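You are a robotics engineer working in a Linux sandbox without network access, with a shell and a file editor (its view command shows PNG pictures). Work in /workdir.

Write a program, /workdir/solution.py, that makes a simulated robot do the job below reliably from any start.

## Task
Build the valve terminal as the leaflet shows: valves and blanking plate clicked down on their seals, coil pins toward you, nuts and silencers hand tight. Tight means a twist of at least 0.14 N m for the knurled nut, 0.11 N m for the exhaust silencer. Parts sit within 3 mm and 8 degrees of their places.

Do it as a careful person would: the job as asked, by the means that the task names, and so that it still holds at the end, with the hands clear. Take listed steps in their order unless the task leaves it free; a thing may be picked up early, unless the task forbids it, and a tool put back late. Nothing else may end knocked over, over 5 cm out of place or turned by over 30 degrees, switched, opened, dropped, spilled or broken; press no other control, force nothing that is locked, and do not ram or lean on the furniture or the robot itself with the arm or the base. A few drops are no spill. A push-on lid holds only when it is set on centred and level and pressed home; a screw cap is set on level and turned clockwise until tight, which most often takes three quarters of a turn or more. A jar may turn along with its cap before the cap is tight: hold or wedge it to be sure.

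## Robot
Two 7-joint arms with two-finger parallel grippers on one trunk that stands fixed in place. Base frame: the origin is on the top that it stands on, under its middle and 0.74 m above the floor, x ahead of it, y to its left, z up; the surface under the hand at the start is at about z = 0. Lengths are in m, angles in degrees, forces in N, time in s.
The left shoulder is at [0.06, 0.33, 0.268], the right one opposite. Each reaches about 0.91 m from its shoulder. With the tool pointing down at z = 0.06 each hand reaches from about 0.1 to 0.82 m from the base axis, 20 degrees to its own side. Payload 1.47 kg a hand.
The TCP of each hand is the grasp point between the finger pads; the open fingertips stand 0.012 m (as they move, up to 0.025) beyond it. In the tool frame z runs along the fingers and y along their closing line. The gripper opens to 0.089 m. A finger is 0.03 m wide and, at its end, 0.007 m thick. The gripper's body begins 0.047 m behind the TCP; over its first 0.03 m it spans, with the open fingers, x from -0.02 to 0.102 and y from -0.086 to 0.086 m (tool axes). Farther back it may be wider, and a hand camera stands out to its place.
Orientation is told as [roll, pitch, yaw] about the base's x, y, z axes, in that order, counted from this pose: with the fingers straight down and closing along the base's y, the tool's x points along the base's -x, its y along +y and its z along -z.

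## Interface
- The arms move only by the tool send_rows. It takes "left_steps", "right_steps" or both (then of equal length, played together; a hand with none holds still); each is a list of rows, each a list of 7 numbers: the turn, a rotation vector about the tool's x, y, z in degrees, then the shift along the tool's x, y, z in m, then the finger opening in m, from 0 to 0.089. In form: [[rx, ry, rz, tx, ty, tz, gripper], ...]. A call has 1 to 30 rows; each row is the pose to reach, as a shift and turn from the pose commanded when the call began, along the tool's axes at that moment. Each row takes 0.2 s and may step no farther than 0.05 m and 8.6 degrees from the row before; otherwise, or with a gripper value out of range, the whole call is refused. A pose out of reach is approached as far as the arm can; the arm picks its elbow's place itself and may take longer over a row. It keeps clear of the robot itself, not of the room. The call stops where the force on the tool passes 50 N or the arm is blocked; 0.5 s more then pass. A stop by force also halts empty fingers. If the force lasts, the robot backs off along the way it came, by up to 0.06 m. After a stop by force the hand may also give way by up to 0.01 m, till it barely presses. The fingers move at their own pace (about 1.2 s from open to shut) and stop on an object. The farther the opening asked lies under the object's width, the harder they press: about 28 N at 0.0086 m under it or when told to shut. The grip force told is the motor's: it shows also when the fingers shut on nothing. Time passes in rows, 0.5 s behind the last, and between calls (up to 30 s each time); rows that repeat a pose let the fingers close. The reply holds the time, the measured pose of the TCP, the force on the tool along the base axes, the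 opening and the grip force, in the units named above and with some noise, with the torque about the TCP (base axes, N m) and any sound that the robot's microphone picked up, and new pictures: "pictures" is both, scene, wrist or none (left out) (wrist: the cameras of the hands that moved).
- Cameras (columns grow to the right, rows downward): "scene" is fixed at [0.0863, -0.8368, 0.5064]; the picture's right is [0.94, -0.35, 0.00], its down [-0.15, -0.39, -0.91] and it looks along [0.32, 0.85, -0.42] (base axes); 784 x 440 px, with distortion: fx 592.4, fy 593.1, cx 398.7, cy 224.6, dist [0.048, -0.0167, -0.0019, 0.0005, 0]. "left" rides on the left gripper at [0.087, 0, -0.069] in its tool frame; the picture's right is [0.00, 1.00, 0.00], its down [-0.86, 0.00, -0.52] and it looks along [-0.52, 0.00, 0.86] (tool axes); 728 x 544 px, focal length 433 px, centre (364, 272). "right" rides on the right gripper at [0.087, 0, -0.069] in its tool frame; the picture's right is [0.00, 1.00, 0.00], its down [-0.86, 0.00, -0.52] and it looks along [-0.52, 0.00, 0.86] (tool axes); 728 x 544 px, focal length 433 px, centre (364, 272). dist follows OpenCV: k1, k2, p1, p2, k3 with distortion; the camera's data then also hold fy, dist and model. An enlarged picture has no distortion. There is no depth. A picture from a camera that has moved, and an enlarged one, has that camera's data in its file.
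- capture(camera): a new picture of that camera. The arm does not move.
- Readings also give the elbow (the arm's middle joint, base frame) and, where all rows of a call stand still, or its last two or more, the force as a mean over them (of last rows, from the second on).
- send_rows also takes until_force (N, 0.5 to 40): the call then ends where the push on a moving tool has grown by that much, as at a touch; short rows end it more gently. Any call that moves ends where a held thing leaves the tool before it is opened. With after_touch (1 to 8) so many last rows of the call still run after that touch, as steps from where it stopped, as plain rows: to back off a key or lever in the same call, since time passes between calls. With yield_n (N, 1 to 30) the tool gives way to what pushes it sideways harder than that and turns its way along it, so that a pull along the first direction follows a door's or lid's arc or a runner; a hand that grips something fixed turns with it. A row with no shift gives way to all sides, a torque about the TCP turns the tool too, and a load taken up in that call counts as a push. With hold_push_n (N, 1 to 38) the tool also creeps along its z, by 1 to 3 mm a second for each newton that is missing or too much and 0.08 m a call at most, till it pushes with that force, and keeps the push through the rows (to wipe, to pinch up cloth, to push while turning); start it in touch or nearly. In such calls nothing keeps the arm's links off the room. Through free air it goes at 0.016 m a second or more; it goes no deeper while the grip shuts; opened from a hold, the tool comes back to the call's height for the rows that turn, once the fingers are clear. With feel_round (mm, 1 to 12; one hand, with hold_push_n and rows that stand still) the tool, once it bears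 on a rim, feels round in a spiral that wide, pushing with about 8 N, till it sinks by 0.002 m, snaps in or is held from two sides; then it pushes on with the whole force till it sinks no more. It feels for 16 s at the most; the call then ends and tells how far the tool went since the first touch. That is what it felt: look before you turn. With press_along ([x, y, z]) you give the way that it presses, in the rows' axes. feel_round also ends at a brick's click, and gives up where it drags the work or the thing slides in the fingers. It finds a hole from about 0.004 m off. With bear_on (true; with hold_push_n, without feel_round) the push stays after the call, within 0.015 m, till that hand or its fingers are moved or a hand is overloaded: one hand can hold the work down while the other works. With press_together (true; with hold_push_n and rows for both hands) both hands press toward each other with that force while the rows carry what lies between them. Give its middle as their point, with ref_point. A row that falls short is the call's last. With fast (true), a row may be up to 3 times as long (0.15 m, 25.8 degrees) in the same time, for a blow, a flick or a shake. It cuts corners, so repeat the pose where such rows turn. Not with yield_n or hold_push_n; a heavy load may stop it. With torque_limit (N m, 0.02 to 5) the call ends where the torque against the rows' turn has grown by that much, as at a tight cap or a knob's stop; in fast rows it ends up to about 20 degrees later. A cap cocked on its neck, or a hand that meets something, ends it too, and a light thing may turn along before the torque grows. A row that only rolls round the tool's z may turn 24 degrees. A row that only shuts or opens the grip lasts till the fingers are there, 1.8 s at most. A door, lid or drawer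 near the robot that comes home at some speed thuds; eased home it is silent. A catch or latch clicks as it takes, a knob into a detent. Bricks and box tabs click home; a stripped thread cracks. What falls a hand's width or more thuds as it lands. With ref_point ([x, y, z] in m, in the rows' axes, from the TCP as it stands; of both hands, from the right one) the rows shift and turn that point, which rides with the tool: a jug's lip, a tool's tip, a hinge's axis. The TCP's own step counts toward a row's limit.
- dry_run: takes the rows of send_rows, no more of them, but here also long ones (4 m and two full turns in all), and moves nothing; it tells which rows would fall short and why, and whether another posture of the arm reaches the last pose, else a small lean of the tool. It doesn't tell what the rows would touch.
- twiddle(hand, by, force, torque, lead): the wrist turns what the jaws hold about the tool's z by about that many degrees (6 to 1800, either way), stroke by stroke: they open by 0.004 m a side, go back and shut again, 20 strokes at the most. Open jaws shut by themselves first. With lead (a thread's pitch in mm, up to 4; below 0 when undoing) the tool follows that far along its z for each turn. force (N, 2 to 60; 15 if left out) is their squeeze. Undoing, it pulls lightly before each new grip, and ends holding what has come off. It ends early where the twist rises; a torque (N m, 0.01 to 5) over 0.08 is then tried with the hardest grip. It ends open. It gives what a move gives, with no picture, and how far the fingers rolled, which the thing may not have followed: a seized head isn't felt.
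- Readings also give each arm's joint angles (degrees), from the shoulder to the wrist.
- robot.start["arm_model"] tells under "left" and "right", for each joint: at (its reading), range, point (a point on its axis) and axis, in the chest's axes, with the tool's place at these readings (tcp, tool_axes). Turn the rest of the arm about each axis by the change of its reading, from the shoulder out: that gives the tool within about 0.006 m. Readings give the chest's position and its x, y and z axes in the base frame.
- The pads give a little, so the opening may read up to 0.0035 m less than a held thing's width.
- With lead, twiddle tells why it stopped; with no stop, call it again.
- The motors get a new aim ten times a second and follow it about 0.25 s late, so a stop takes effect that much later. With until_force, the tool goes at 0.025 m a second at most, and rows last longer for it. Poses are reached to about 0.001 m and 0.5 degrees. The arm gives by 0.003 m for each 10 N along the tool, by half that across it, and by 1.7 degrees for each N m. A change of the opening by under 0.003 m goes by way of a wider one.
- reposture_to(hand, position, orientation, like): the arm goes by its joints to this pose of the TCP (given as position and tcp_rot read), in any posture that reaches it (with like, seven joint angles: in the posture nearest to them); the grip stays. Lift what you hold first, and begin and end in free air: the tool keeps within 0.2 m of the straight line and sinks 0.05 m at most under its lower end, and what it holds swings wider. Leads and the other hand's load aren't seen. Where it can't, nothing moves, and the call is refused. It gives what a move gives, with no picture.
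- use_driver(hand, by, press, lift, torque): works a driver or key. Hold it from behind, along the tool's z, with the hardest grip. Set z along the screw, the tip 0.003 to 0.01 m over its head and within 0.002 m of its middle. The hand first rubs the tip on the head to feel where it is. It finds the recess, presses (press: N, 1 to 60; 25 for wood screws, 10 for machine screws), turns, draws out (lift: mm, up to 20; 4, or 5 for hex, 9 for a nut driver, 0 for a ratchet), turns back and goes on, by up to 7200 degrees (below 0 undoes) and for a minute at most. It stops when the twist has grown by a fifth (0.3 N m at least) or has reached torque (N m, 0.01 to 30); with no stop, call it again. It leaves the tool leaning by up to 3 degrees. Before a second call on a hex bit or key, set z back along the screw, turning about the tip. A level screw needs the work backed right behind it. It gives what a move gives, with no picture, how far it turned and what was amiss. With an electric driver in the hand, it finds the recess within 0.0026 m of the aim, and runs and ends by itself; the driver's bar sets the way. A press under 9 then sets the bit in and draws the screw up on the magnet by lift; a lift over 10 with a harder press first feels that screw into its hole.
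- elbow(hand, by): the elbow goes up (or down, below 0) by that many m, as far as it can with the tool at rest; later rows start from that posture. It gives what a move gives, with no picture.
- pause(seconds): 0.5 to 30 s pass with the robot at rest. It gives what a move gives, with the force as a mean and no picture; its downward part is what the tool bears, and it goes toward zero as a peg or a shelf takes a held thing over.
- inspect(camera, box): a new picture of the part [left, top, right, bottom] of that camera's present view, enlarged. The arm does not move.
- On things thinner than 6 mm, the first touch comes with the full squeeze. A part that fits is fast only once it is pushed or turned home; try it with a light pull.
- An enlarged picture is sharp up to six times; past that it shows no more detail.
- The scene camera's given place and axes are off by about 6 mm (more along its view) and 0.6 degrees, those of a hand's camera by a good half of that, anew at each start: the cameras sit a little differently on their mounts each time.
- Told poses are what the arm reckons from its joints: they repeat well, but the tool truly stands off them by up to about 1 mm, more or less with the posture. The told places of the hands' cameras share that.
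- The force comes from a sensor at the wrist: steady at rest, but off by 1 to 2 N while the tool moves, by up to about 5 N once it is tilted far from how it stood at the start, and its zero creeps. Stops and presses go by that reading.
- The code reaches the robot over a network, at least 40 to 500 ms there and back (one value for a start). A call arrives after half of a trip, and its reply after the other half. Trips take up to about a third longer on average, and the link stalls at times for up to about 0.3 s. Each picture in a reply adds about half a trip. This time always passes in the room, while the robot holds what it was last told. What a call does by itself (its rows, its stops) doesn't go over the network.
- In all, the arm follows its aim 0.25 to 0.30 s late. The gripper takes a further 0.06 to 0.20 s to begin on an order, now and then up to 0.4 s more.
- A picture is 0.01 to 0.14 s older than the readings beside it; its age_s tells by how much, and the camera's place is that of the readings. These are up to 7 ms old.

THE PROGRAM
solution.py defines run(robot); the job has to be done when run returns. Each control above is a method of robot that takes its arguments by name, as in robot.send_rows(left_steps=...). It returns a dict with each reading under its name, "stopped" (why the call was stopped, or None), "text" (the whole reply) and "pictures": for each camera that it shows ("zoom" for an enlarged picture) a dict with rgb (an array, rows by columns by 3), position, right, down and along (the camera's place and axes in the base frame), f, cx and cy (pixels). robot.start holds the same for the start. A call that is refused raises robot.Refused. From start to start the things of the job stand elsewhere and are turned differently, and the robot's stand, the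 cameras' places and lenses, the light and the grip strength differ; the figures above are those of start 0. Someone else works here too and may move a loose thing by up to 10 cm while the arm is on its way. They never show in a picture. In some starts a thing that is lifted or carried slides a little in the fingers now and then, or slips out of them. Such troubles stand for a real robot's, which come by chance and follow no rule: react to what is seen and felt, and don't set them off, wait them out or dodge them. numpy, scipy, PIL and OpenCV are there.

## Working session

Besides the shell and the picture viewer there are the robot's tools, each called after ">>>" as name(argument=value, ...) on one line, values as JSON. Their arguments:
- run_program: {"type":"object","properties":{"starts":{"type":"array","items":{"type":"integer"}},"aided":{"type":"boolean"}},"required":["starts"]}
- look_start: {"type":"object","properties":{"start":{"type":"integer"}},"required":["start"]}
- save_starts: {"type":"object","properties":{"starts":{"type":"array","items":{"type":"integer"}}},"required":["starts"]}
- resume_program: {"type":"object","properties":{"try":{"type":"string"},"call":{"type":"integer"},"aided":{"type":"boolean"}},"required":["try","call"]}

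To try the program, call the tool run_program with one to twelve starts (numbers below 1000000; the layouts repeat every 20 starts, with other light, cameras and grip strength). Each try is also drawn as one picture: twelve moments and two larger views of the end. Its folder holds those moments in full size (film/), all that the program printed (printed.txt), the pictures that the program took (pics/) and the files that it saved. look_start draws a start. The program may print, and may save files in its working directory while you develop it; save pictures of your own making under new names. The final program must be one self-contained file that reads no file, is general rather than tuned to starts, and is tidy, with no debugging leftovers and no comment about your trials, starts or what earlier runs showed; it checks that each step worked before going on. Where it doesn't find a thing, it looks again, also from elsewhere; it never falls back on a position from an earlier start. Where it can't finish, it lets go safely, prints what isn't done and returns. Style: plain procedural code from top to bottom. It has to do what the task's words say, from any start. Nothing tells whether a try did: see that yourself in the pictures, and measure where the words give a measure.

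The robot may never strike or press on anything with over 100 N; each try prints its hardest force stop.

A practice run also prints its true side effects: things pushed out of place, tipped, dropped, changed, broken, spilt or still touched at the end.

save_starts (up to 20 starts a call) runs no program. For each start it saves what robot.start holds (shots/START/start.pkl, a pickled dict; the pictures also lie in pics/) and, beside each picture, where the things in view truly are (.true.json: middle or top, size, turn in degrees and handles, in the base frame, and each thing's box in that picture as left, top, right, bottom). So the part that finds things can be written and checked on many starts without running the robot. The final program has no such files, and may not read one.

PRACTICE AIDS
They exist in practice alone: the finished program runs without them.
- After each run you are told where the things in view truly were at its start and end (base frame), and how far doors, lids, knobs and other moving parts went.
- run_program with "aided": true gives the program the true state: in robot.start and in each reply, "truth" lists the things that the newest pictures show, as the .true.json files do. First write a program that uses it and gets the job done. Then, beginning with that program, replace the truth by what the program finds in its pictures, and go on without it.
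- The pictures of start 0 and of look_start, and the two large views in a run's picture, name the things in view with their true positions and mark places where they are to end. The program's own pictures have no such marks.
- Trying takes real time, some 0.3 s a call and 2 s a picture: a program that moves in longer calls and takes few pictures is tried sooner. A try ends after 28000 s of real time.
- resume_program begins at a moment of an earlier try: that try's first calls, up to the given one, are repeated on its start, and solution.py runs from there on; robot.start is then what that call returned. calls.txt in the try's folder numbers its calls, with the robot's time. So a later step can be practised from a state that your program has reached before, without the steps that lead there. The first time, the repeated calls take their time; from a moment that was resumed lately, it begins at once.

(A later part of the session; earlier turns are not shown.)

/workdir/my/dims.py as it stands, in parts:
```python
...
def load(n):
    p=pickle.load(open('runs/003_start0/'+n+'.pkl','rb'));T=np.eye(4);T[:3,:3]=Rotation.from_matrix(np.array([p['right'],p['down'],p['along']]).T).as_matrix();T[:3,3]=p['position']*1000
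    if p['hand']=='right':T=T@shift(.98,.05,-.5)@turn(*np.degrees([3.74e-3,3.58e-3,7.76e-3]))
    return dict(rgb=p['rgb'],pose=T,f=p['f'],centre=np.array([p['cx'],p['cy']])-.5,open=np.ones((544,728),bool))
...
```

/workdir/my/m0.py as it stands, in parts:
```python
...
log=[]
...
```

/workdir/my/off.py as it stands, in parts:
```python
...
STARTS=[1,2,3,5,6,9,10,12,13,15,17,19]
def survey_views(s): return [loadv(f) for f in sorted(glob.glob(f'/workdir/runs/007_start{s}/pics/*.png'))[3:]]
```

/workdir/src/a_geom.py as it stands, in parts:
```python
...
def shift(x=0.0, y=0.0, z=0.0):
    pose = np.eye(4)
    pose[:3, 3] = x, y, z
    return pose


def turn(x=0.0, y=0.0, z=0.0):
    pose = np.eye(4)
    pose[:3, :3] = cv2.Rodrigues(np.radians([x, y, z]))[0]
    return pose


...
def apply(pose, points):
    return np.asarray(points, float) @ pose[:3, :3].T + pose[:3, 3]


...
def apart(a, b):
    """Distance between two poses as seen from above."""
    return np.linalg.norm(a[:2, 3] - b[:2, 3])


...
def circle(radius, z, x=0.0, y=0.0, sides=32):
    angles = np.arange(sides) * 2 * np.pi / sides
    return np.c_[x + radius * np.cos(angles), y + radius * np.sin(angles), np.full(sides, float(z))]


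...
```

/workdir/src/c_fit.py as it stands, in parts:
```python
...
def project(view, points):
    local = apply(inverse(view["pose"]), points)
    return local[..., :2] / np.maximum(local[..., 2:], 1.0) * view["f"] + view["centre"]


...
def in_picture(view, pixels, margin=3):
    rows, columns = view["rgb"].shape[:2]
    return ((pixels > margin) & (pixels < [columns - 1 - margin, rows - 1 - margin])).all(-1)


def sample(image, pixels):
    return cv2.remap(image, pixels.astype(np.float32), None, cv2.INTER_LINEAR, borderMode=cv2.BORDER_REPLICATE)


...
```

```bash
cd /workdir && cat src/c_fit.py src/d_scene.py
```

```text
# ---------------------------------------------------------------- pictures and edges

def project(view, points):
    local = apply(inverse(view["pose"]), points)
    return local[..., :2] / np.maximum(local[..., 2:], 1.0) * view["f"] + view["centre"]


def on_level(view, pixels, z):
    """Where the rays through these pixels meet the level plane at height z."""
    flat = (np.asarray(pixels, float) - view["centre"]) / view["f"]
    rays = np.concatenate([flat, np.ones_like(flat[..., :1])], -1) @ view["pose"][:3, :3].T
    eye = view["pose"][:3, 3]
    return eye + rays * (z - eye[2]) / np.minimum(rays[..., 2:], -0.05)


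def pixels_per_mm(view, point):
    return view["f"] / max(20.0, apply(inverse(view["pose"]), point)[2])


def in_picture(view, pixels, margin=3):
    rows, columns = view["rgb"].shape[:2]
    return ((pixels > margin) & (pixels < [columns - 1 - margin, rows - 1 - margin])).all(-1)


def sample(image, pixels):
    return cv2.remap(image, pixels.astype(np.float32), None, cv2.INTER_LINEAR, borderMode=cv2.BORDER_REPLICATE)


def gradients(view, blur):
    """Column and row gradients of the log brightness and of two colour ratios."""
    blur = max(1.0, round(blur * 2) / 2)
    if blur not in view:
        red, green, blue = cv2.split(np.log(view["rgb"].astype(np.float32) + 20))
        mix = cv2.merge([(red + green + blue) / 3, 2.5 * (green - (red + blue) / 2), 0.7 * (red - blue)])
        mix = cv2.GaussianBlur(mix, (0, 0), blur)
        view[blur] = [cv2.Sobel(mix, cv2.CV_32F, dx, 1 - dx, scale=blur * 2.5 / 8) for dx in (1, 0)]
    return view[blur]


def edge_strength(view, blur, pixels, normals):
    """How big a step the picture has across these normals, less the step along the edge."""
    by_column, by_row = (sample(g, pixels) for g in gradients(view, blur))
    nx, ny = normals[..., :1].astype(np.float32), normals[..., 1:].astype(np.float32)
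    across = np.linalg.norm(by_column * nx + by_row * ny, axis=-1)
    along = np.linalg.norm(by_column * ny - by_row * nx, axis=-1)
    return np.maximum(across - 1.2 * along, 0)


def hidden(points, eye, bodies):
    """Which points are inside or behind one of the convex bodies, given by their planes."""
    rays = unit(eye - points)
    covered = np.zeros(len(points), bool)
    for planes in bodies:
        height = points @ planes[:, :3].T + planes[:, 3] - 0.02
        rate = rays @ planes[:, :3].T + 1e-9
        enter = np.where(rate < 0, -height / rate, 0.5).max(1)
        leave = np.where(rate > 0, -height / rate, 1e4).min(1)
        covered |= leave > np.maximum(enter, 0.5) + 0.5
    return covered


def visible_edges(view, shape, pose, others=()):
    """The shape's edge points and their tangents, in its own frame, that this view can see."""
    edges = shape["edges"]
    eye = view["pose"][:3, 3]
    local_eye = apply(inverse(pose), eye)
    rays = unit(local_eye - edges[:, :3])
    one, other = (edges[:, 6:9] * rays).sum(1), (edges[:, 9:12] * rays).sum(1)
    edges = edges[((one > 0) != (other > 0)) | ((np.minimum(one, other) > 0.12) & (edges[:, 12] > 0))]
    edges = edges[~hidden(edges[:, :3] + 0.1 * (edges[:, 6:9] + edges[:, 9:12]), local_eye, shape["planes"])]
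    points = apply(pose, edges[:, :3])
    pixels = project(view, points)
    keep = in_picture(view, pixels)
    keep[keep] = view["open"][tuple(np.round(pixels[keep]).astype(int).T[::-1])]
    for other_shape, other_pose in others:
        back = inverse(other_pose)
        keep[keep] = ~hidden(apply(back, points[keep]), apply(back, eye), other_shape["planes"])
    return edges[keep, :3], edges[keep, 3:6]


def project_edges(view, points, tangents):
    pixels = project(view, points)
    along = unit(project(view, points + 0.1 * tangents) - pixels)
    return pixels, np.stack([along[..., 1], -along[..., 0]], -1)


def match_edges(view, points, tangents, reach):
    """For each edge point the picture's edge within reach (mm): its place, normal and weight."""
    scale = pixels_per_mm(view, points.mean(0))
    pixels, normals = project_edges(view, points, tangents)
    span = max(2.5, reach * scale)
    steps = np.linspace(-span, span, 31)
    line = pixels[:, None] + steps[:, None] * normals[:, None]
    strength = edge_strength(view, scale * 0.2, line, normals[:, None])
    before, middle, after = strength[:, :-2], strength[:, 1:-1], strength[:, 2:]
    merit = (middle >= before) * (middle > after) * middle / (middle + 0.12)
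    best = (merit * np.exp(-(steps[1:-1] / span) ** 2)).argmax(1)
    pick = np.arange(len(points)), best
    bend = before[pick] - 2 * middle[pick] + after[pick]
    fine = np.clip(0.5 * (before[pick] - after[pick]) / np.minimum(bend, -1e-6), -0.5, 0.5)
    offset = steps[best + 1] + fine * (steps[1] - steps[0])
    return pixels + offset[:, None] * normals, normals / scale, merit[pick] * (middle[pick] > 0.03)


def moved(pose, pivot, change):
    """The pose after a shift and a turn, told in the pivot's frame."""
    return pivot @ shift(*change[:3]) @ turn(*change[3:]) @ inverse(pivot) @ pose


def refine(views, shape, pose, freedom, reaches=(2.5, 1.5, 0.8), others=(), axes=None):
    """Pull the shape onto the edges in the views. Gives the pose and the share of edges that fit.

    freedom tells how far it may be off: three shifts and three turns, along the axes given.
    """
    pivot = np.eye(4) if axes is None else axes.copy()
    pivot[:3, 3] = apply(pose, shape["corners"].mean(0))
    change, share = np.zeros(6), 0.0
    for reach in reaches:
        now = moved(pose, pivot, change * freedom)
        matches = []
        for view in views:
            points, tangents = visible_edges(view, shape, now, others)
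            if len(points) >= 15:
                found = match_edges(view, apply(now, points), tangents @ now[:3, :3].T, reach)
                matches.append((view, points, *found))
        if not matches:
            return pose, 0.0
        weights = np.concatenate([match[4] for match in matches])
        grain = np.concatenate([np.linalg.norm(match[3], axis=1) for match in matches])

        def gaps(trial):
            at = moved(pose, pivot, trial * freedom)
            return np.concatenate([((project(view, apply(at, points)) - places) * normals).sum(1)
                                   for view, points, places, normals, _ in matches])

        for _ in range(3):
            gap = gaps(change)
            slopes = np.stack([(gaps(change + 0.01 * step) - gap) / 0.01 for step in np.eye(6)], 1)
            trust = 3 * weights / (1 + (gap / np.maximum(0.3 * reach, 0.5 * grain)) ** 2)
            change -= np.linalg.solve(slopes.T * trust @ slopes + np.eye(6), slopes.T * trust @ gap + change)
        share = np.mean((weights > 0) & (np.abs(gaps(change)) < np.maximum(0.6, grain)))
    return moved(pose, pivot, change * freedom), share


def sweep(view, shape, pose, offsets, blur, others=()):
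    """The best of these shifts of the pose, with its score, on edges blurred by so many mm."""
    points, tangents = visible_edges(view, shape, pose, others)
    if len(points) < 15:
        return 0.0, pose
    thin = slice(None, None, len(points) // 150 + 1)
    pixels, normals = project_edges(view, apply(pose, points[thin]) + offsets[:, None], tangents[thin] @ pose[:3, :3].T)
    strength = edge_strength(view, blur * pixels_per_mm(view, pose[:3, 3]), pixels, normals)
    scores = (strength / (strength + 0.12)).mean(1)
    return scores.max(), shift(*offsets[scores.argmax()]) @ pose


def lattice(reach, step, first=(1, 0, 0), second=(0, 1, 0)):
    steps = np.arange(-reach, reach + step / 2, step)
    return np.array(list(itertools.product(steps, steps))) @ np.array([first, second], float)


def from_above(view, image, z, corner, size, step):
    """The image laid out on the level plane at height z: rows run along x, columns along y."""
    xs, ys = np.meshgrid(*(corner[i] + np.arange(0, size[i], step) for i in (0, 1)), indexing="ij")
    pixels = project(view, np.stack([xs, ys, np.full_like(xs, z)], -1))
    return cv2.remap(image, pixels.astype(np.float32), None, cv2.INTER_LINEAR)


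# ---------------------------------------------------------------- finding things in a picture

ON_BENCH = np.array([10, 10, 0, 0, 0, 20.0])


def find_manifold(view):
    """The manifold's pose from the pattern of its dark ports, or None."""
    grey = cv2.GaussianBlur(view["rgb"].mean(2, dtype=np.float32), (0, 0), 0.8) + 5
    dark = 1 - grey / cv2.morphologyEx(grey, cv2.MORPH_CLOSE, np.ones((31, 31), np.uint8))
    corner = np.array([150.0, -450.0])
    plan = from_above(view, (dark * view["open"]).astype(np.float32), DECK, corner, (500, 1000), 1.0)
    spots = np.clip(cv2.GaussianBlur(plan, (0, 0), 2) - cv2.GaussianBlur(plan, (0, 0), 9), -0.1, 0.25)
    padded = np.pad(spots, 130)
    guesses = []
    for angle in np.arange(-30, 30.1, 1.5):
        ports = np.round(apply(turn(z=angle), [(x, y, 0) for _, x, y in PORTS])).astype(int) + 130
        votes = sum(padded[x:x + plan.shape[0], y:y + plan.shape[1]] for x, y, _ in ports)
        guesses.append((votes.max(), angle, corner + np.unravel_index(votes.argmax(), votes.shape)))
    votes, angle, place = max(guesses, key=lambda guess: guess[0])
    pose = shift(*place) @ turn(z=angle)
    pose, share = refine([view], SHAPES["manifold"], pose, np.array([10, 10, 5, 1, 1, 5.0]), (3, 2, 1.5))
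    return shift(*pose[:2, 3]) @ turn(z=heading(pose)) if votes > 2.0 and share > 0.6 else None


def fit_mount(views, manifold):
    """How the camera truly sits, against its told place, and the manifold's pose, from several views."""
    ports = np.array([(x, y, DECK) for _, x, y in PORTS] + [(x, y, DECK) for x in (-28, 28) for y in (-90, 0, 90)])
    seen = []
    for view in views:
        _, pose = sweep(view, SHAPES["manifold"], manifold, lattice(15, 1), 1.0)
        pose, share = refine([view], SHAPES["manifold"], pose, np.array([10, 10, 5, 1, 1, 5.0]), (3, 2, 1, 0.8))
        pixels = project(view, apply(pose, ports))
        if share > 0.55:
            seen.append((view, ports[in_picture(view, pixels)], pixels[in_picture(view, pixels)]))
    if len(seen) < 3:
        return None

    def unpack(x):
        return shift(*x[:3]) @ turn(*x[3:6]), manifold @ shift(*x[6:8]) @ turn(z=x[8])

    def misses(x):
        mount, pose = unpack(x)
        gaps = [(project(dict(view, pose=view["told"] @ mount), apply(pose, points)) - pixels).ravel()
                for view, points, pixels in seen]
        return np.concatenate(gaps + [x[:3] / 10, x[3:6]])

    return unpack(least_squares(misses, np.zeros(9), loss="soft_l1", f_scale=0.5).x)
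```

```bash
cd /workdir && cat my/m0.py my/off.py my/tile.py; cat solution.py | tail -80
```

```text
SHOULDER = {"left": np.array([60.0, 330.0]), "right": np.array([60.0, -330.0])}
SIDE = {"left": 1, "right": -1}
DOWN = np.diag([-1.0, 1.0, -1.0, 1.0])
def tool_pose(cell, hand):
    pose = shift(*np.multiply(cell["reading"][hand + "_position"], 1000))
    pose[:3, :3] = Rotation.from_euler("xyz", cell["reading"][hand + "_tcp_rot"], degrees=True).as_matrix()
    return pose @ DOWN
def bearing(hand, pose):
    x, y = pose[:2, 3] - SHOULDER[hand]
    return np.degrees(np.arctan2(y, x))
def split_turn(hand, pose):
    x, y, z, w = Rotation.from_matrix((pose @ DOWN)[:3, :3]).as_quat()
    middle = bearing(hand, pose) + 180
    yaw = middle + wrap(np.degrees(2 * np.arctan2(z, w)) - middle)
    return yaw, rotation_vector(pose @ DOWN @ turn(z=-yaw))
def line(hand, start, end, step=45.0, swing=20.0):
    (yaw0, tilt0), (yaw1, tilt1) = split_turn(hand, start), split_turn(hand, end)
    way = end[:3, 3] - start[:3, 3]
    count = int(max(np.linalg.norm(way) / step, (abs(yaw1 - yaw0) + 2 * np.linalg.norm(tilt1 - tilt0)) / swing)) + 1
    return [shift(*(start[:3, 3] + t * way)) @ turn(*(tilt0 + t * (tilt1 - tilt0))) @ turn(z=yaw0 + t * (yaw1 - yaw0)) @ DOWN
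            for t in np.arange(1, count + 1) / count]
def send(cell, hand, poses, **options):
    while poses:
        back=inverse(cell['aim'][hand]);rows=[];last=np.zeros(3)
        for pose in poses[:30]:
            v=rotation_vector(back@pose);last=min((v,v-360*unit(v)),key=lambda u:np.linalg.norm(u-last))
            rows.append([float(x) for x in (*last,*(back@pose)[:3,3]/1000,0.089)])
        r=cell['reading']=cell['robot'].send_rows(**{hand+'_steps':rows},**options)
        cell['aim'][hand]=poses[:30][-1];poses=poses[30:]
        log.append((hand,r[hand+'_position'],r[hand+'_tcp_rot'],r[hand+'_joint angles'],r['time_s'],[l for l in r['text'].split('\n') if not l.startswith(('left_','right_','chest','time_s','left joints','right joints'))]))
log=[]
def go(cell,hand,pose,**o):
    send(cell,hand,line(hand,cell['aim'][hand],pose)+[pose]*2,fast=True,**o)
def repost(cell,hand,pose):
    s=SIDE[hand];b=bearing(hand,pose);j=cell['reading'][hand+'_joint angles']
    r=cell['reading']=cell['robot'].reposture_to(hand=hand,position=list(pose[:3,3]/1000),orientation=list(Rotation.from_matrix((pose@DOWN)[:3,:3]).as_euler('xyz',degrees=True)),like=[-s*b,-20,0,125,0,75,s*(split_turn(hand,pose)[0]-b-180)])
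    cell['aim'][hand]=pose
    log.append(('repost',hand,r[hand+'_position'],r[hand+'_tcp_rot'],r[hand+'_joint angles'],r['time_s']))
def run(robot):
    import time,pickle;t0=time.time()
    cell={'robot':robot,'reading':robot.start};cell['aim']={h:tool_pose(cell,h) for h in SIDE}
    T=robot.start['truth'];T=T['things'] if isinstance(T,dict) else T
    s=[t for t in T if t['name']=='seal plate'];c=np.mean([t['centre'] for t in s],0)*1000
    M=shift(c[0],c[1])@turn(z=s[0]['yaw']+90)@shift(120)
    at=lambda x,y,z,yaw,pitch=0:M@shift(x,y,z)@turn(y=pitch)@turn(z=yaw)@DOWN
    park=lambda h:shift(300,SIDE[h]*max(450,SIDE[h]*M[1,3]+420),330)@turn(z=180)@DOWN
    truth=[]
    for h in SIDE: repost(cell,h,park(h))
    for h,s in SIDE.items():
        for p in [at(-30,s*230,300,180),at(50,s*230,310,180,-25),at(0,s*110,240,270),at(-10,0,230,180),at(0,-s*60,170,90)] if s>0 else [at(-30,s*230,300,180),at(50,s*230,310,180,-25),at(0,s*110,240,90),at(30,0,230,180,-20),at(0,-s*60,170,270)]:
            go(cell,h,p,pictures='wrist');truth.append(cell['reading']['truth'])
        go(cell,h,park(h))
    pickle.dump((M,truth,log,t0,time.time()),open('log.pkl','wb'))
import glob,json,pickle,time,sys,os
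for f in sorted(glob.glob('/workdir/src/[a-z]_*.py')): exec(compile(open(f).read(),f,'exec'))
np.set_printoptions(precision=2,suppress=True,linewidth=170)
FM=np.ones((544,728),np.uint8)
for s in(0,1):
    P=np.array([(0,500),(40,490),(135,340),(190,340),(215,430),(170,544),(0,544)]);P[:,0]=728-P[:,0] if s else P[:,0];cv2.fillPoly(FM,[P],0)
def loadv(f):
    p=json.load(open(f[:-4]+'.json'));T=np.eye(4);T[:3,:3]=Rotation.from_matrix(np.array([p['right'],p['down'],p['along']]).T).as_matrix();T[:3,3]=np.array(p['position'])*1000
    return dict(rgb=cv2.imread(f)[:,:,::-1].copy(),pose=T,told=T,f=p['f'],centre=np.array([p['cx'],p['cy']])-.5,open=FM>0,name=f,hand='left' if 'left' in f else 'right')
def draw(im,v,shape,pose,col=(0,0,255),others=()):
    for u in project(v,apply(pose,visible_edges(v,shape,pose,others)[0])): im[int(round(u[1])),int(round(u[0]))]=col
STARTS=[1,2,3,5,6,9,10,12,13,15,17,19]
def survey_views(s): return [loadv(f) for f in sorted(glob.glob(f'/workdir/runs/007_start{s}/pics/*.png'))[3:]]
#!/usr/bin/env python3
# usage: tile.py out cols scale [r] files...
import sys,cv2,numpy as np,pickle,os
out,cols,sc=sys.argv[1],int(sys.argv[2]),float(sys.argv[3]);fs=sys.argv[4:]
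rot=fs[0]=='r'
if rot: fs=fs[1:]
ims=[]
for f in fs:
    im=pickle.load(open(f,'rb'))['rgb'][:,:,::-1].copy() if f.endswith('pkl') else cv2.imread(f)
    if rot: im=im[::-1,::-1].copy()
    if sc!=1: im=cv2.resize(im,None,fx=sc,fy=sc,interpolation=cv2.INTER_AREA)
    cv2.putText(im,os.path.basename(f)[:-4],(4,16),0,0.55,(0,255,255),1)
    ims.append(im)
H=max(i.shape[0] for i in ims);W=max(i.shape[1] for i in ims)
ims=[np.pad(i,((0,H-i.shape[0]),(0,W-i.shape[1]),(0,0))) for i in ims]
while len(ims)%cols: ims.append(ims[0]*0)
cv2.imwrite(out,np.vstack([np.hstack(ims[i:i+cols]) for i in range(0,len(ims),cols)]))
    return np.unique(np.round(ConvexHull(corners).equations, 5) + 0.0, axis=0)


def make_shape(solids, rings=(), plain=(), spacing=1.5):
    """Edge points of convex solids and of rings (radius, z, x, y, side) on their level faces.

    Plain solids take up room and hide edges, but their own edges aren't looked for.
    """
    rows = []
    for corners in solids:
        hull = ConvexHull(corners)
        for i, k in itertools.product(range(len(hull.simplices)), range(3)):
            j = hull.neighbors[i, k]
            one, other = hull.equations[i, :3], hull.equations[j, :3]
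            if j > i and one @ other < 0.9999:
                a, b = corners[np.delete(hull.simplices[i], k)]
                count = max(1, round(np.linalg.norm(b - a) / spacing))
                for t in (np.arange(count) + 0.5) / count:
                    rows.append([*(a + t * (b - a)), *unit(b - a), *one, *other, one @ other < 0.6])
    for radius, z, x, y, side in rings:
        for p in circle(radius, z, x, y, max(16, round(radius * 6))):
            rows.append([*p, (y - p[1]) / radius, (p[0] - x) / radius, 0, 0, 0, side, 0, 0, side, 1])
    bodies = list(solids) + list(plain)
    return {"edges": np.array(rows, float), "solids": bodies, "corners": np.vstack(bodies),
            "planes": [planes_of(corners) for corners in bodies]}


SHOULDER = {"left": np.array([60.0, 330.0]), "right": np.array([60.0, -330.0])}
SIDE = {"left": 1, "right": -1}
DOWN = np.diag([-1.0, 1.0, -1.0, 1.0])
def tool_pose(cell, hand):
    pose = shift(*np.multiply(cell["reading"][hand + "_position"], 1000))
    pose[:3, :3] = Rotation.from_euler("xyz", cell["reading"][hand + "_tcp_rot"], degrees=True).as_matrix()
    return pose @ DOWN
def bearing(hand, pose):
    x, y = pose[:2, 3] - SHOULDER[hand]
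    return np.degrees(np.arctan2(y, x))
def split_turn(hand, pose):
    x, y, z, w = Rotation.from_matrix((pose @ DOWN)[:3, :3]).as_quat()
    middle = bearing(hand, pose) + 180
    yaw = middle + wrap(np.degrees(2 * np.arctan2(z, w)) - middle)
    return yaw, rotation_vector(pose @ DOWN @ turn(z=-yaw))
def line(hand, start, end, step=45.0, swing=20.0):
    (yaw0, tilt0), (yaw1, tilt1) = split_turn(hand, start), split_turn(hand, end)
    way = end[:3, 3] - start[:3, 3]
    count = int(max(np.linalg.norm(way) / step, (abs(yaw1 - yaw0) + 2 * np.linalg.norm(tilt1 - tilt0)) / swing)) + 1
    return [shift(*(start[:3, 3] + t * way)) @ turn(*(tilt0 + t * (tilt1 - tilt0))) @ turn(z=yaw0 + t * (yaw1 - yaw0)) @ DOWN
            for t in np.arange(1, count + 1) / count]
def send(cell, hand, poses, **options):
    while poses:
        back=inverse(cell['aim'][hand]);rows=[];last=np.zeros(3)
        for pose in poses[:30]:
            v=rotation_vector(back@pose);last=min((v,v-360*unit(v)),key=lambda u:np.linalg.norm(u-last))
            rows.append([float(x) for x in (*last,*(back@pose)[:3,3]/1000,0.089)])
        r=cell['reading']=cell['robot'].send_rows(**{hand+'_steps':rows},**options)
        cell['aim'][hand]=poses[:30][-1];poses=poses[30:]
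        log.append((hand,r[hand+'_position'],r[hand+'_tcp_rot'],r[hand+'_joint angles'],r['time_s'],[l for l in r['text'].split('\n') if not l.startswith(('left_','right_','chest','time_s','left joints','right joints'))]))
log=[]
def go(cell,hand,pose,**o):
    send(cell,hand,line(hand,cell['aim'][hand],pose)+[pose]*2,fast=True,**o)
def repost(cell,hand,pose):
    s=SIDE[hand];b=bearing(hand,pose);j=cell['reading'][hand+'_joint angles']
    r=cell['reading']=cell['robot'].reposture_to(hand=hand,position=list(pose[:3,3]/1000),orientation=list(Rotation.from_matrix((pose@DOWN)[:3,:3]).as_euler('xyz',degrees=True)),like=[-s*b,-20,0,125,0,75,s*(split_turn(hand,pose)[0]-b-180)])
    cell['aim'][hand]=pose
    log.append(('repost',hand,r[hand+'_position'],r[hand+'_tcp_rot'],r[hand+'_joint angles'],r['time_s']))
def run(robot):
    import time,pickle;t0=time.time()
    cell={'robot':robot,'reading':robot.start};cell['aim']={h:tool_pose(cell,h) for h in SIDE}
    T=robot.start['truth'];T=T['things'] if isinstance(T,dict) else T
    s=[t for t in T if t['name']=='seal plate'];c=np.mean([t['centre'] for t in s],0)*1000
    M=shift(c[0],c[1])@turn(z=s[0]['yaw']+90)@shift(120)
    at=lambda x,y,z,yaw,pitch=0:M@shift(x,y,z)@turn(y=pitch)@turn(z=yaw)@DOWN
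    park=lambda h:shift(300,SIDE[h]*max(450,SIDE[h]*M[1,3]+420),330)@turn(z=180)@DOWN
    truth=[]
    for h in SIDE: repost(cell,h,park(h))
    for h,s in SIDE.items():
        for p in [at(-30,s*230,300,180),at(50,s*230,310,180,-25),at(0,s*110,240,270),at(-10,0,230,180),at(0,-s*60,170,90)] if s>0 else [at(-30,s*230,300,180),at(50,s*230,310,180,-25),at(0,s*110,240,90),at(30,0,230,180,-20),at(0,-s*60,170,270)]:
            go(cell,h,p,pictures='wrist');truth.append(cell['reading']['truth'])
        go(cell,h,park(h))
    pickle.dump((M,truth,log,t0,time.time()),open('log.pkl','wb'))
```

```bash
cd /workdir && ls runs/007_start1/pics && python3 my/tile.py my/t.png 3 0.8 r $(ls runs/007_start1/pics/*.png | tail -10 | sed -n '1p;2p;3p;6p;7p;8p')
```

```text
000_left.json
000_left.png
000_right.json
000_right.png
000_scene.json
000_scene.png
004_left.json
004_left.png
005_left.json
005_left.png
006_left.json
006_left.png
008_left.json
008_left.png
009_left.json
009_left.png
012_right.json
012_right.png
013_right.json
013_right.png
014_right.json
014_right.png
016_right.json
016_right.png
017_right.json
017_right.png
```

View /workdir/my/t.png

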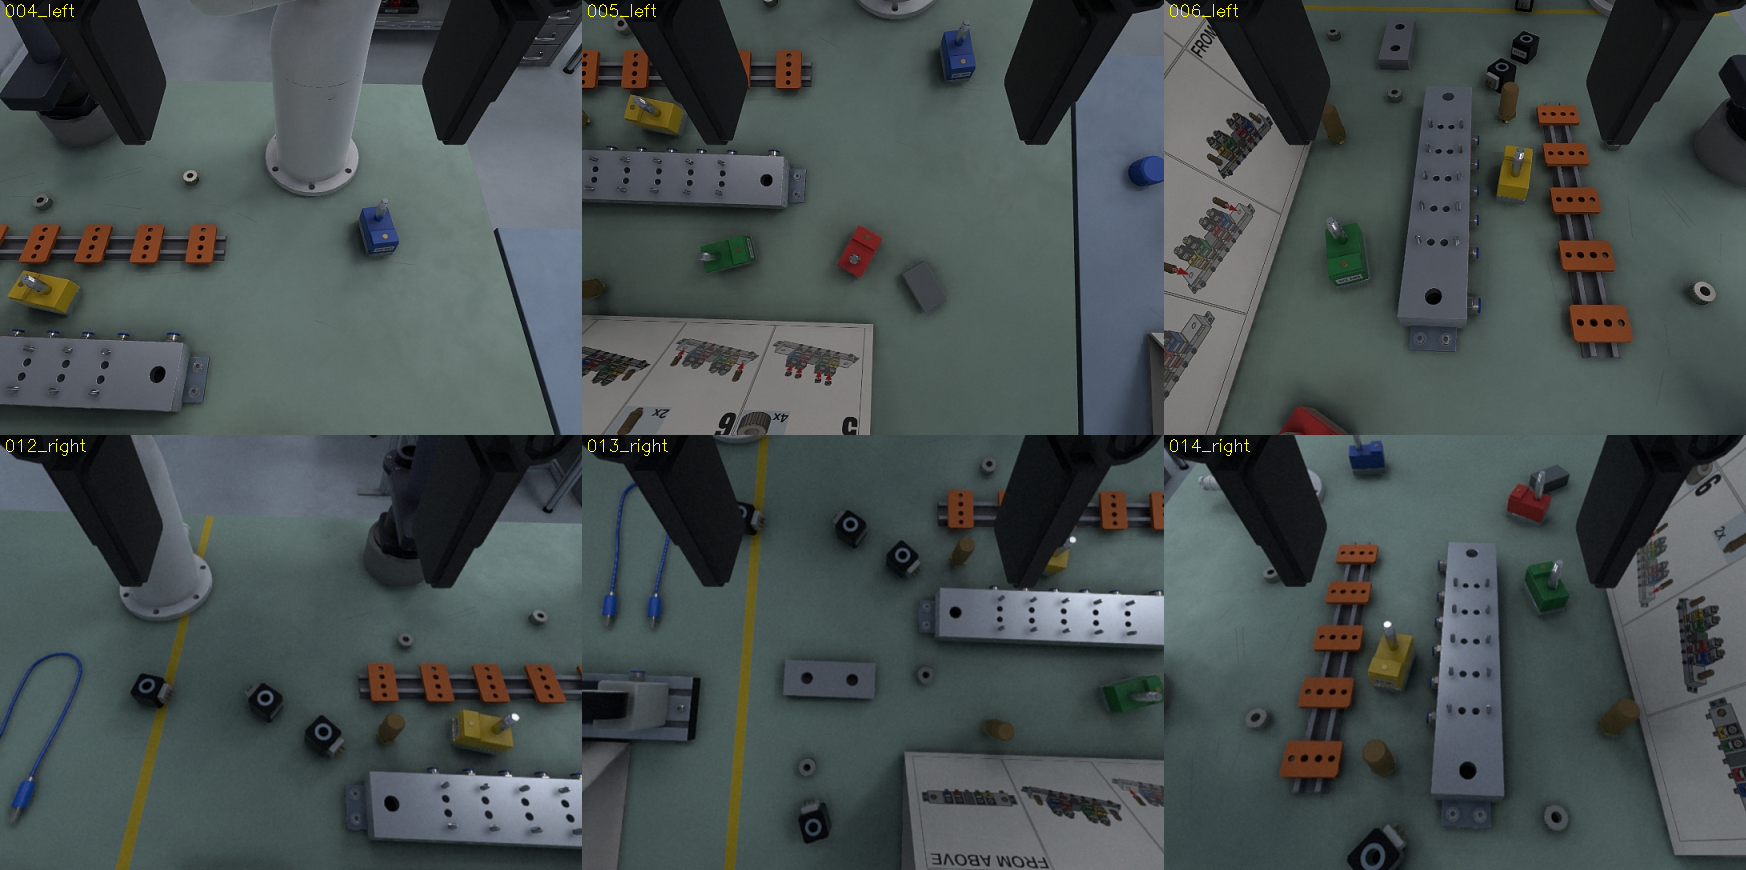

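View /workdir/start0/pics/000_scene.png

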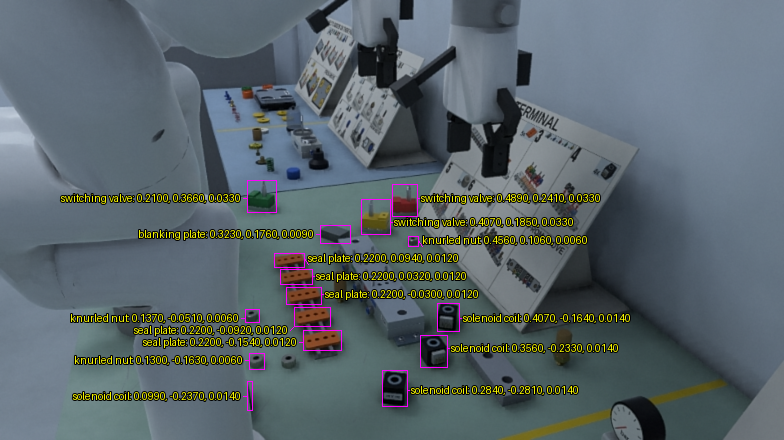

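```bash
cd /workdir && cat >> my/off.py <<'EOF'
KIND={'seal plate':'seal','switching valve':'valve','blanking plate':'blank','solenoid coil':'coil','knurled nut':'nut','exhaust silencer':'silencer'}
def truth_pose(t):
    k=KIND[t['name']];c=np.array(t['centre'])*1000
    z={'seal':10.3}.get(k,0)
    P=shift(c[0],c[1],z)@turn(z=t.get('yaw',0)+90)
    return P@shift(3) if k=='coil' else P
def truth_of(s):
    L=pickle.load(open(f'/workdir/runs/007_start{s}/log.pkl','rb'));out=[]
    for tr in L[1]:
        for t in (tr['things'] if isinstance(tr,dict) else tr):
            if t['name'] in KIND:
                P=truth_pose(t)
                if not any(k==KIND[t['name']] and apart(P,Q)<3 for k,Q in out): out.append((KIND[t['name']],P))
    return out
CAL=pickle.load(open('/workdir/my/cal.pkl','rb'))
def cal_views(s):
    V=survey_views(s)
    for v in V: v['pose']=v['told']@CAL[s,v['hand']][0]
    return V
EOF
cat > my/t2.py <<'EOF'
exec(open('/workdir/my/off.py').read())
from collections import Counter
L=pickle.load(open(f'/workdir/runs/007_start1/log.pkl','rb'))
print(L[1][0]['things'][:3])
print(set(t['name'] for tr in L[1] for t in tr['things']))
for s in STARTS:
    print(s,Counter(k for k,_ in truth_of(s)))
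EOF
python3 my/t2.py
```

```text
Traceback (most recent call last):
  File "/workdir/my/t2.py", line 4, in <module>
    print(L[1][0]['things'][:3])
          ~~~~~~~^^^^^^^^^^
TypeError: list indices must be integers or slices, not str
```

```bash
cd /workdir && cat > my/t2.py <<'EOF'
exec(open('/workdir/my/off.py').read())
from collections import Counter
L=pickle.load(open(f'/workdir/runs/007_start1/log.pkl','rb'))
print(L[1][0][:3])
print(set(t['name'] for tr in L[1] for t in tr))
for s in STARTS:
    print(s,dict(Counter(k for k,_ in truth_of(s))))
EOF
python3 my/t2.py
```

```text
[{'name': 'seal plate', 'centre': [0.2, 0.204, 0.012], 'size': [0.03, 0.048, 0.004], 'yaw': -88.0, 'tilt': 0, 'foot_top_z': [0.01, 0.015]}, {'name': 'solenoid coil', 'centre': [0.237, -0.178, 0.014], 'size': [0.028, 0.036, 0.027], 'yaw': -34.0, 'tilt': 0, 'foot_top_z': [0.0, 0.027]}, {'name': 'seal plate', 'centre': [0.202, 0.142, 0.012], 'size': [0.03, 0.048, 0.004], 'yaw': -88.0, 'tilt': 0, 'foot_top_z': [0.01, 0.015]}]
{'switching valve', 'solenoid coil', 'seal plate', 'blanking plate', 'knurled nut'}
1 {'seal': 5, 'coil': 4, 'valve': 3, 'nut': 3, 'blank': 1}
2 {'seal': 5, 'coil': 4, 'valve': 4, 'nut': 4, 'blank': 1}
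3 {'seal': 5, 'coil': 4, 'valve': 4, 'nut': 3, 'blank': 1}
5 {'seal': 5, 'coil': 4, 'valve': 3, 'nut': 3, 'blank': 1}
6 {'seal': 5, 'coil': 4, 'valve': 3, 'nut': 3, 'blank': 1}
9 {'seal': 5, 'coil': 4, 'valve': 3, 'nut': 3, 'blank': 1}
10 {'seal': 5, 'coil': 4, 'valve': 3, 'nut': 3, 'blank': 1}
12 {'seal': 5, 'coil': 4, 'valve': 4, 'nut': 3, 'blank': 1}
13 {'seal': 5, 'coil': 4, 'valve': 3, 'nut': 3, 'blank': 1}
15 {'seal': 5, 'coil': 4, 'valve': 3, 'nut': 3, 'blank': 1}
17 {'seal': 5, 'coil': 4, 'valve': 4, 'nut': 3, 'blank': 1}
19 {'seal': 5, 'coil': 4, 'valve': 4, 'nut': 3, 'blank': 1}
```

```bash
cd /workdir && ls runs/007_start1 shots/1 shots/1/pics; python3 - <<'EOF'
import re
s=open('/workdir/my/off.py').read()
s=s.replace("    for tr in L[1]:\n","    for tr in L[1]+[json.load(open(f)) for f in glob.glob(f'/workdir/shots/{s}/**/*.true.json',recursive=True)]:\n")
open('/workdir/my/off.py','w').write(s)
EOF
python3 my/t2.py | tail -12
```

```text
runs/007_start1:
calls.txt
film
film.png
log.pkl
pics
printed.txt
solution.py

shots/1:
pics
start.pkl

shots/1/pics:
000_left.json
000_left.png
000_left.true.json
000_right.json
000_right.png
000_right.true.json
000_scene.json
000_scene.png
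000_scene.true.json
1 {'seal': 5, 'coil': 4, 'valve': 3, 'nut': 3, 'blank': 1}
2 {'seal': 5, 'coil': 4, 'valve': 4, 'nut': 4, 'blank': 1}
3 {'seal': 5, 'coil': 4, 'valve': 4, 'nut': 3, 'blank': 1}
5 {'seal': 5, 'coil': 4, 'valve': 3, 'nut': 3, 'blank': 1}
6 {'seal': 5, 'coil': 4, 'valve': 3, 'nut': 3, 'blank': 1}
9 {'seal': 5, 'coil': 4, 'valve': 3, 'nut': 3, 'blank': 1}
10 {'seal': 5, 'coil': 4, 'valve': 3, 'nut': 3, 'blank': 1}
12 {'seal': 5, 'coil': 4, 'valve': 4, 'nut': 3, 'blank': 1}
13 {'seal': 5, 'coil': 4, 'valve': 3, 'nut': 3, 'blank': 1}
15 {'seal': 5, 'coil': 4, 'valve': 3, 'nut': 3, 'blank': 1}
17 {'seal': 5, 'coil': 4, 'valve': 4, 'nut': 3, 'blank': 1}
19 {'seal': 5, 'coil': 4, 'valve': 4, 'nut': 3, 'blank': 1}
```

```bash
cd /workdir && cat > my/t2.py <<'EOF'
exec(open('/workdir/my/off.py').read())
PT={'seal':[(x,y,4.3) for x in(-20,-11,0,11,20) for y in(-10,10)],'valve':[(x,y,29.7) for x in(-3,20) for y in(-11,11)]+[(-17,y,34) for y in(-10,10)],'blank':[(x,y,17.6) for x in(-15,0,15) for y in(-8,8)],'coil':[(x,y,26.2) for x in(-10,10) for y in(-10,10)],'nut':circle(6.5,11,sides=8)}
rows={}
for s in STARTS:
    T=truth_of(s)
    for v in cal_views(s):
        M=CAL[s,v['hand']][1]
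        L=np.log(cv2.GaussianBlur(v['rgb'].astype(np.float32),(0,0),0.8)+8)
        g=apply(M,[(x,y,0) for x in range(-250,130,15) for y in range(-340,460,15)]);u=project(v,g);k=in_picture(v,u);u=u[k];u=u[v['open'][u[:,1].astype(int),u[:,0].astype(int)]]
        t=np.median(sample(L,u[None])[0],0)
        f=lambda c:(c.mean()-t.mean(),c[0]-c[1]-t[0]+t[1],c[2]-c[1]-t[2]+t[1])
        rows.setdefault('table',[]).append((t.mean(),t[0]-t[1],t[2]-t[1]))
        for k,P,pts in [(k,P,PT[k]) for k,P in T]+[('ring',P,circle(7,26.7,sides=8)) for k,P in T if k=='coil']+[('manifold',M,[(x,y,30) for x in(-15,15) for y in(-100,100,18,-18)]),('tape',M,[(x,-363,0) for x in range(-200,200,30)])]:
            u=project(v,apply(P,pts))
            if in_picture(v,u).all() and v['open'][u[:,1].astype(int),u[:,0].astype(int)].all():
                c=f(np.median(sample(L,u[None])[0],0))
                if k=='valve': k='red' if c[1]>.8 else 'blue' if c[2]>.3 else 'yellow' if c[1]>0 else 'green'
                rows.setdefault(k,[]).append(c)
for k,r in rows.items():
    r=np.array(r);print(k,len(r),*[np.percentile(r[:,i],[0,3,50,97,100]) for i in range(3)])
EOF
python3 my/t2.py
```

```text
table 120 [4.28 4.41 4.66 5.04 5.26] [-0.28 -0.27 -0.14 -0.07 -0.05] [-0.1  -0.1  -0.02  0.04  0.06]
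seal 409 [-0.53 -0.37 -0.2  -0.05 -0.  ] [0.64 0.67 0.72 0.75 0.76] [-0.61 -0.58 -0.49 -0.42 -0.39]
yellow 48 [-0.36 -0.32 -0.12  0.06  0.1 ] [0.22 0.23 0.28 0.78 0.8 ] [-1.24 -1.2  -0.87  0.06  0.07]
nut 193 [-0.43 -0.29  0.02  0.81  0.91] [-0.03  0.03  0.1   0.15  0.16] [-0.37  0.    0.03  0.07  0.1 ]
green 39 [-0.71 -0.68 -0.49 -0.35 -0.26] [-0.69 -0.67 -0.49 -0.35 -0.32] [-0.45 -0.45 -0.35 -0.25 -0.22]
blank 35 [-0.32 -0.32 -0.18 -0.02 -0.01] [-0.01  0.    0.06  0.08  0.09] [0.06 0.07 0.09 0.1  0.11]
red 38 [-0.58 -0.54 -0.42 -0.14 -0.12] [0.82 0.84 1.05 1.2  1.21] [0.02 0.02 0.05 0.08 0.08]
coil 191 [-1.71 -1.68 -1.4  -0.91 -0.08] [-0.05 -0.01  0.08  0.13  0.14] [-0.02  0.07  0.14  0.19  0.23]
ring 199 [-1.3  -0.91 -0.12  0.52  0.83] [-0.12 -0.05 -0.    0.04  0.05] [0.06 0.11 0.16 0.19 0.21]
manifold 72 [0.06 0.09 0.24 0.53 0.79] [0.01 0.03 0.07 0.11 0.11] [0.04 0.08 0.11 0.14 0.15]
tape 15 [-0.25 -0.24 -0.13  0.04  0.04] [0.14 0.15 0.26 0.28 0.28] [-1.13 -1.12 -1.01 -0.43 -0.38]
blue 12 [-0.45 -0.43 -0.34 -0.17 -0.17] [-0.27 -0.27 -0.17 -0.09 -0.09] [0.38 0.43 0.6  0.64 0.65]
```

```bash
cd /workdir && cat > my/t2.py <<'EOF'
exec(open('/workdir/my/off.py').read())
ims=[]
for s in STARTS:
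    out=[]
    for i,v in enumerate(cal_views(s)):
        M=CAL[s,v['hand']][1]
        L=np.log(cv2.GaussianBlur(v['rgb'].astype(np.float32),(0,0),1.2)+8)
        g=apply(M,[(x,y,0) for x in range(-250,130,15) for y in range(-340,460,15)]);u=project(v,g);k=in_picture(v,u);u=u[k];u=u[v['open'][u[:,1].astype(int),u[:,0].astype(int)]]
        c=sample(L,u[None])[0];c=np.c_[c.mean(1),c[:,0]-c[:,1],c[:,2]-c[:,1]]
        t=np.median(c,0);out.append([*t,1.48*np.median(abs(c[:,1]+c[:,2]-t[1]-t[2]))])
        if i in(0,6) and s in(2,9,13):
            G=L[...,0]+L[...,2]-2*L[...,1]-t[1]-t[2]
            ims.append(np.clip(G*800+60,0,255).astype(np.uint8)[::-1,::-1])
    out=np.array(out)
    print(s,out[:5].mean(0),np.ptp(out[:5],axis=0),out[5:].mean(0),np.ptp(out[5:],axis=0))
cv2.imwrite('my/t.png',cv2.resize(np.vstack([np.hstack(ims[0::2]),np.hstack(ims[1::2])]),None,fx=.75,fy=.75,interpolation=cv2.INTER_AREA))
EOF
python3 my/t2.py
```

```text
1 [ 4.53 -0.13 -0.04  0.02] [0.26 0.01 0.01 0.01] [ 4.39 -0.17 -0.    0.03] [0.24 0.01 0.   0.01]
2 [ 4.8  -0.14 -0.03  0.02] [0.21 0.01 0.01 0.01] [ 4.65 -0.15 -0.02  0.02] [0.17 0.01 0.   0.01]
3 [ 4.76 -0.16 -0.03  0.02] [0.28 0.01 0.01 0.02] [ 4.57 -0.15 -0.02  0.02] [0.18 0.   0.   0.01]
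5 [ 4.63 -0.13 -0.03  0.02] [0.24 0.01 0.01 0.01] [ 4.52 -0.12 -0.04  0.02] [0.11 0.01 0.01 0.01]
6 [ 4.69 -0.14 -0.09  0.02] [0.27 0.01 0.01 0.01] [ 4.78 -0.1  -0.11  0.02] [0.14 0.01 0.   0.01]
9 [ 4.7  -0.28  0.03  0.02] [0.15 0.01 0.   0.01] [ 4.62 -0.21  0.    0.02] [0.15 0.01 0.   0.01]
10 [ 4.7  -0.2  -0.    0.03] [0.18 0.01 0.01 0.02] [ 4.64 -0.18 -0.02  0.02] [0.12 0.   0.01 0.01]
12 [ 4.8  -0.12 -0.05  0.02] [0.14 0.01 0.01 0.01] [ 4.78 -0.17 -0.01  0.02] [0.18 0.01 0.   0.01]
13 [ 4.63 -0.14 -0.1   0.02] [0.29 0.01 0.01 0.01] [ 4.72 -0.16 -0.04  0.02] [0.13 0.01 0.   0.01]
15 [ 4.55 -0.21  0.01  0.03] [0.3  0.01 0.   0.02] [ 4.6  -0.16 -0.01  0.03] [0.11 0.01 0.01 0.01]
17 [ 4.63 -0.2  -0.01  0.02] [0.11 0.01 0.   0.02] [ 4.56 -0.29  0.05  0.02] [0.15 0.01 0.01 0.  ]
19 [ 5.13 -0.17 -0.05  0.03] [0.26 0.01 0.01 0.02] [ 4.74 -0.16 -0.07  0.03] [0.03 0.01 0.   0.02]
```

View /workdir/my/t.png

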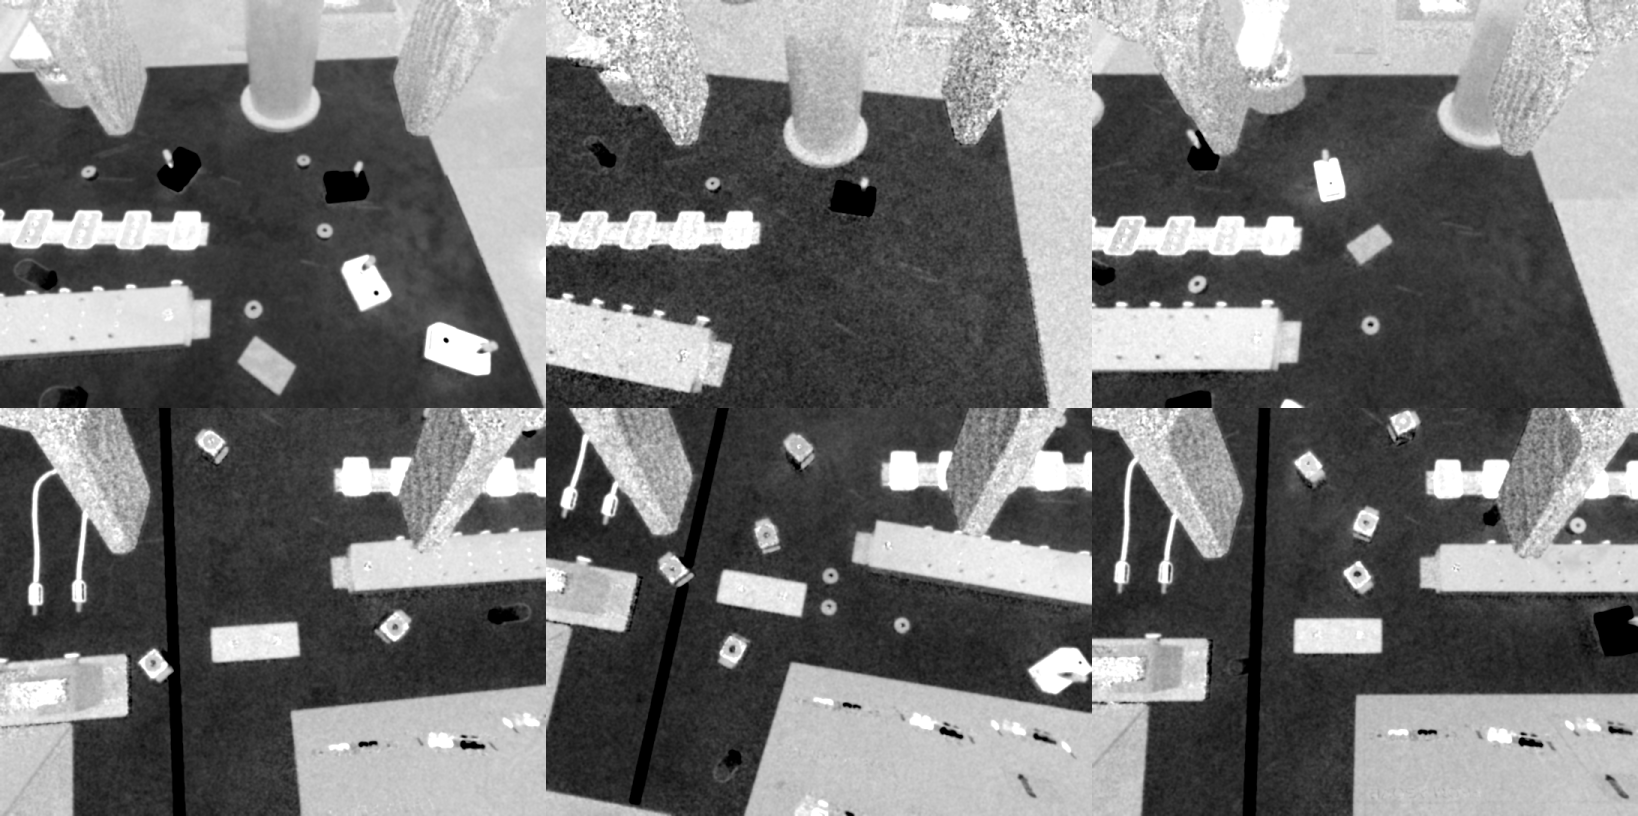

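```bash
cd /workdir && cat > my/t2.py <<'EOF'
exec(open('/workdir/my/off.py').read())
H=np.zeros((130,180))
for s in STARTS:
    for i,v in enumerate(cal_views(s)):
        if i%5<2: continue
        M=CAL[s,v['hand']][1]
        L=np.log(cv2.GaussianBlur(v['rgb'].astype(np.float32),(0,0),1.2)+8)
        g=apply(M,[(x,y,0) for x in range(-250,130,15) for y in range(-340,460,15)]);u=project(v,g);k=in_picture(v,u);u=u[k];u=u[v['open'][u[:,1].astype(int),u[:,0].astype(int)]]
        c=sample(L,u[None])[0];t=np.median(np.c_[c[:,0]-c[:,1],c[:,2]-c[:,1]],0)
        r=L[...,0]-L[...,1]-t[0]-.08;b=L[...,2]-L[...,1]-t[1]-.08
        H+=np.histogram2d(np.hypot(r,b)[v['open']],np.degrees(np.arctan2(b,r))[v['open']],(130,180),((0,1.3),(-180,180)))[0]
im=cv2.applyColorMap(cv2.resize(np.clip(np.log(H+1)*24,0,255).astype(np.uint8),None,fx=6,fy=4,interpolation=0),cv2.COLORMAP_TURBO)
for a in range(-180,180,20): cv2.putText(im,'|%d'%a,((a+180)*3,510),0,.4,(255,255,255))
for a in range(10,130,10): cv2.putText(im,'_%.1f'%(a/100),(720,a*4),0,.4,(255,255,255))
cv2.imwrite('my/t.png',im)
EOF
python3 my/t2.py
```

```text
(no output)
```

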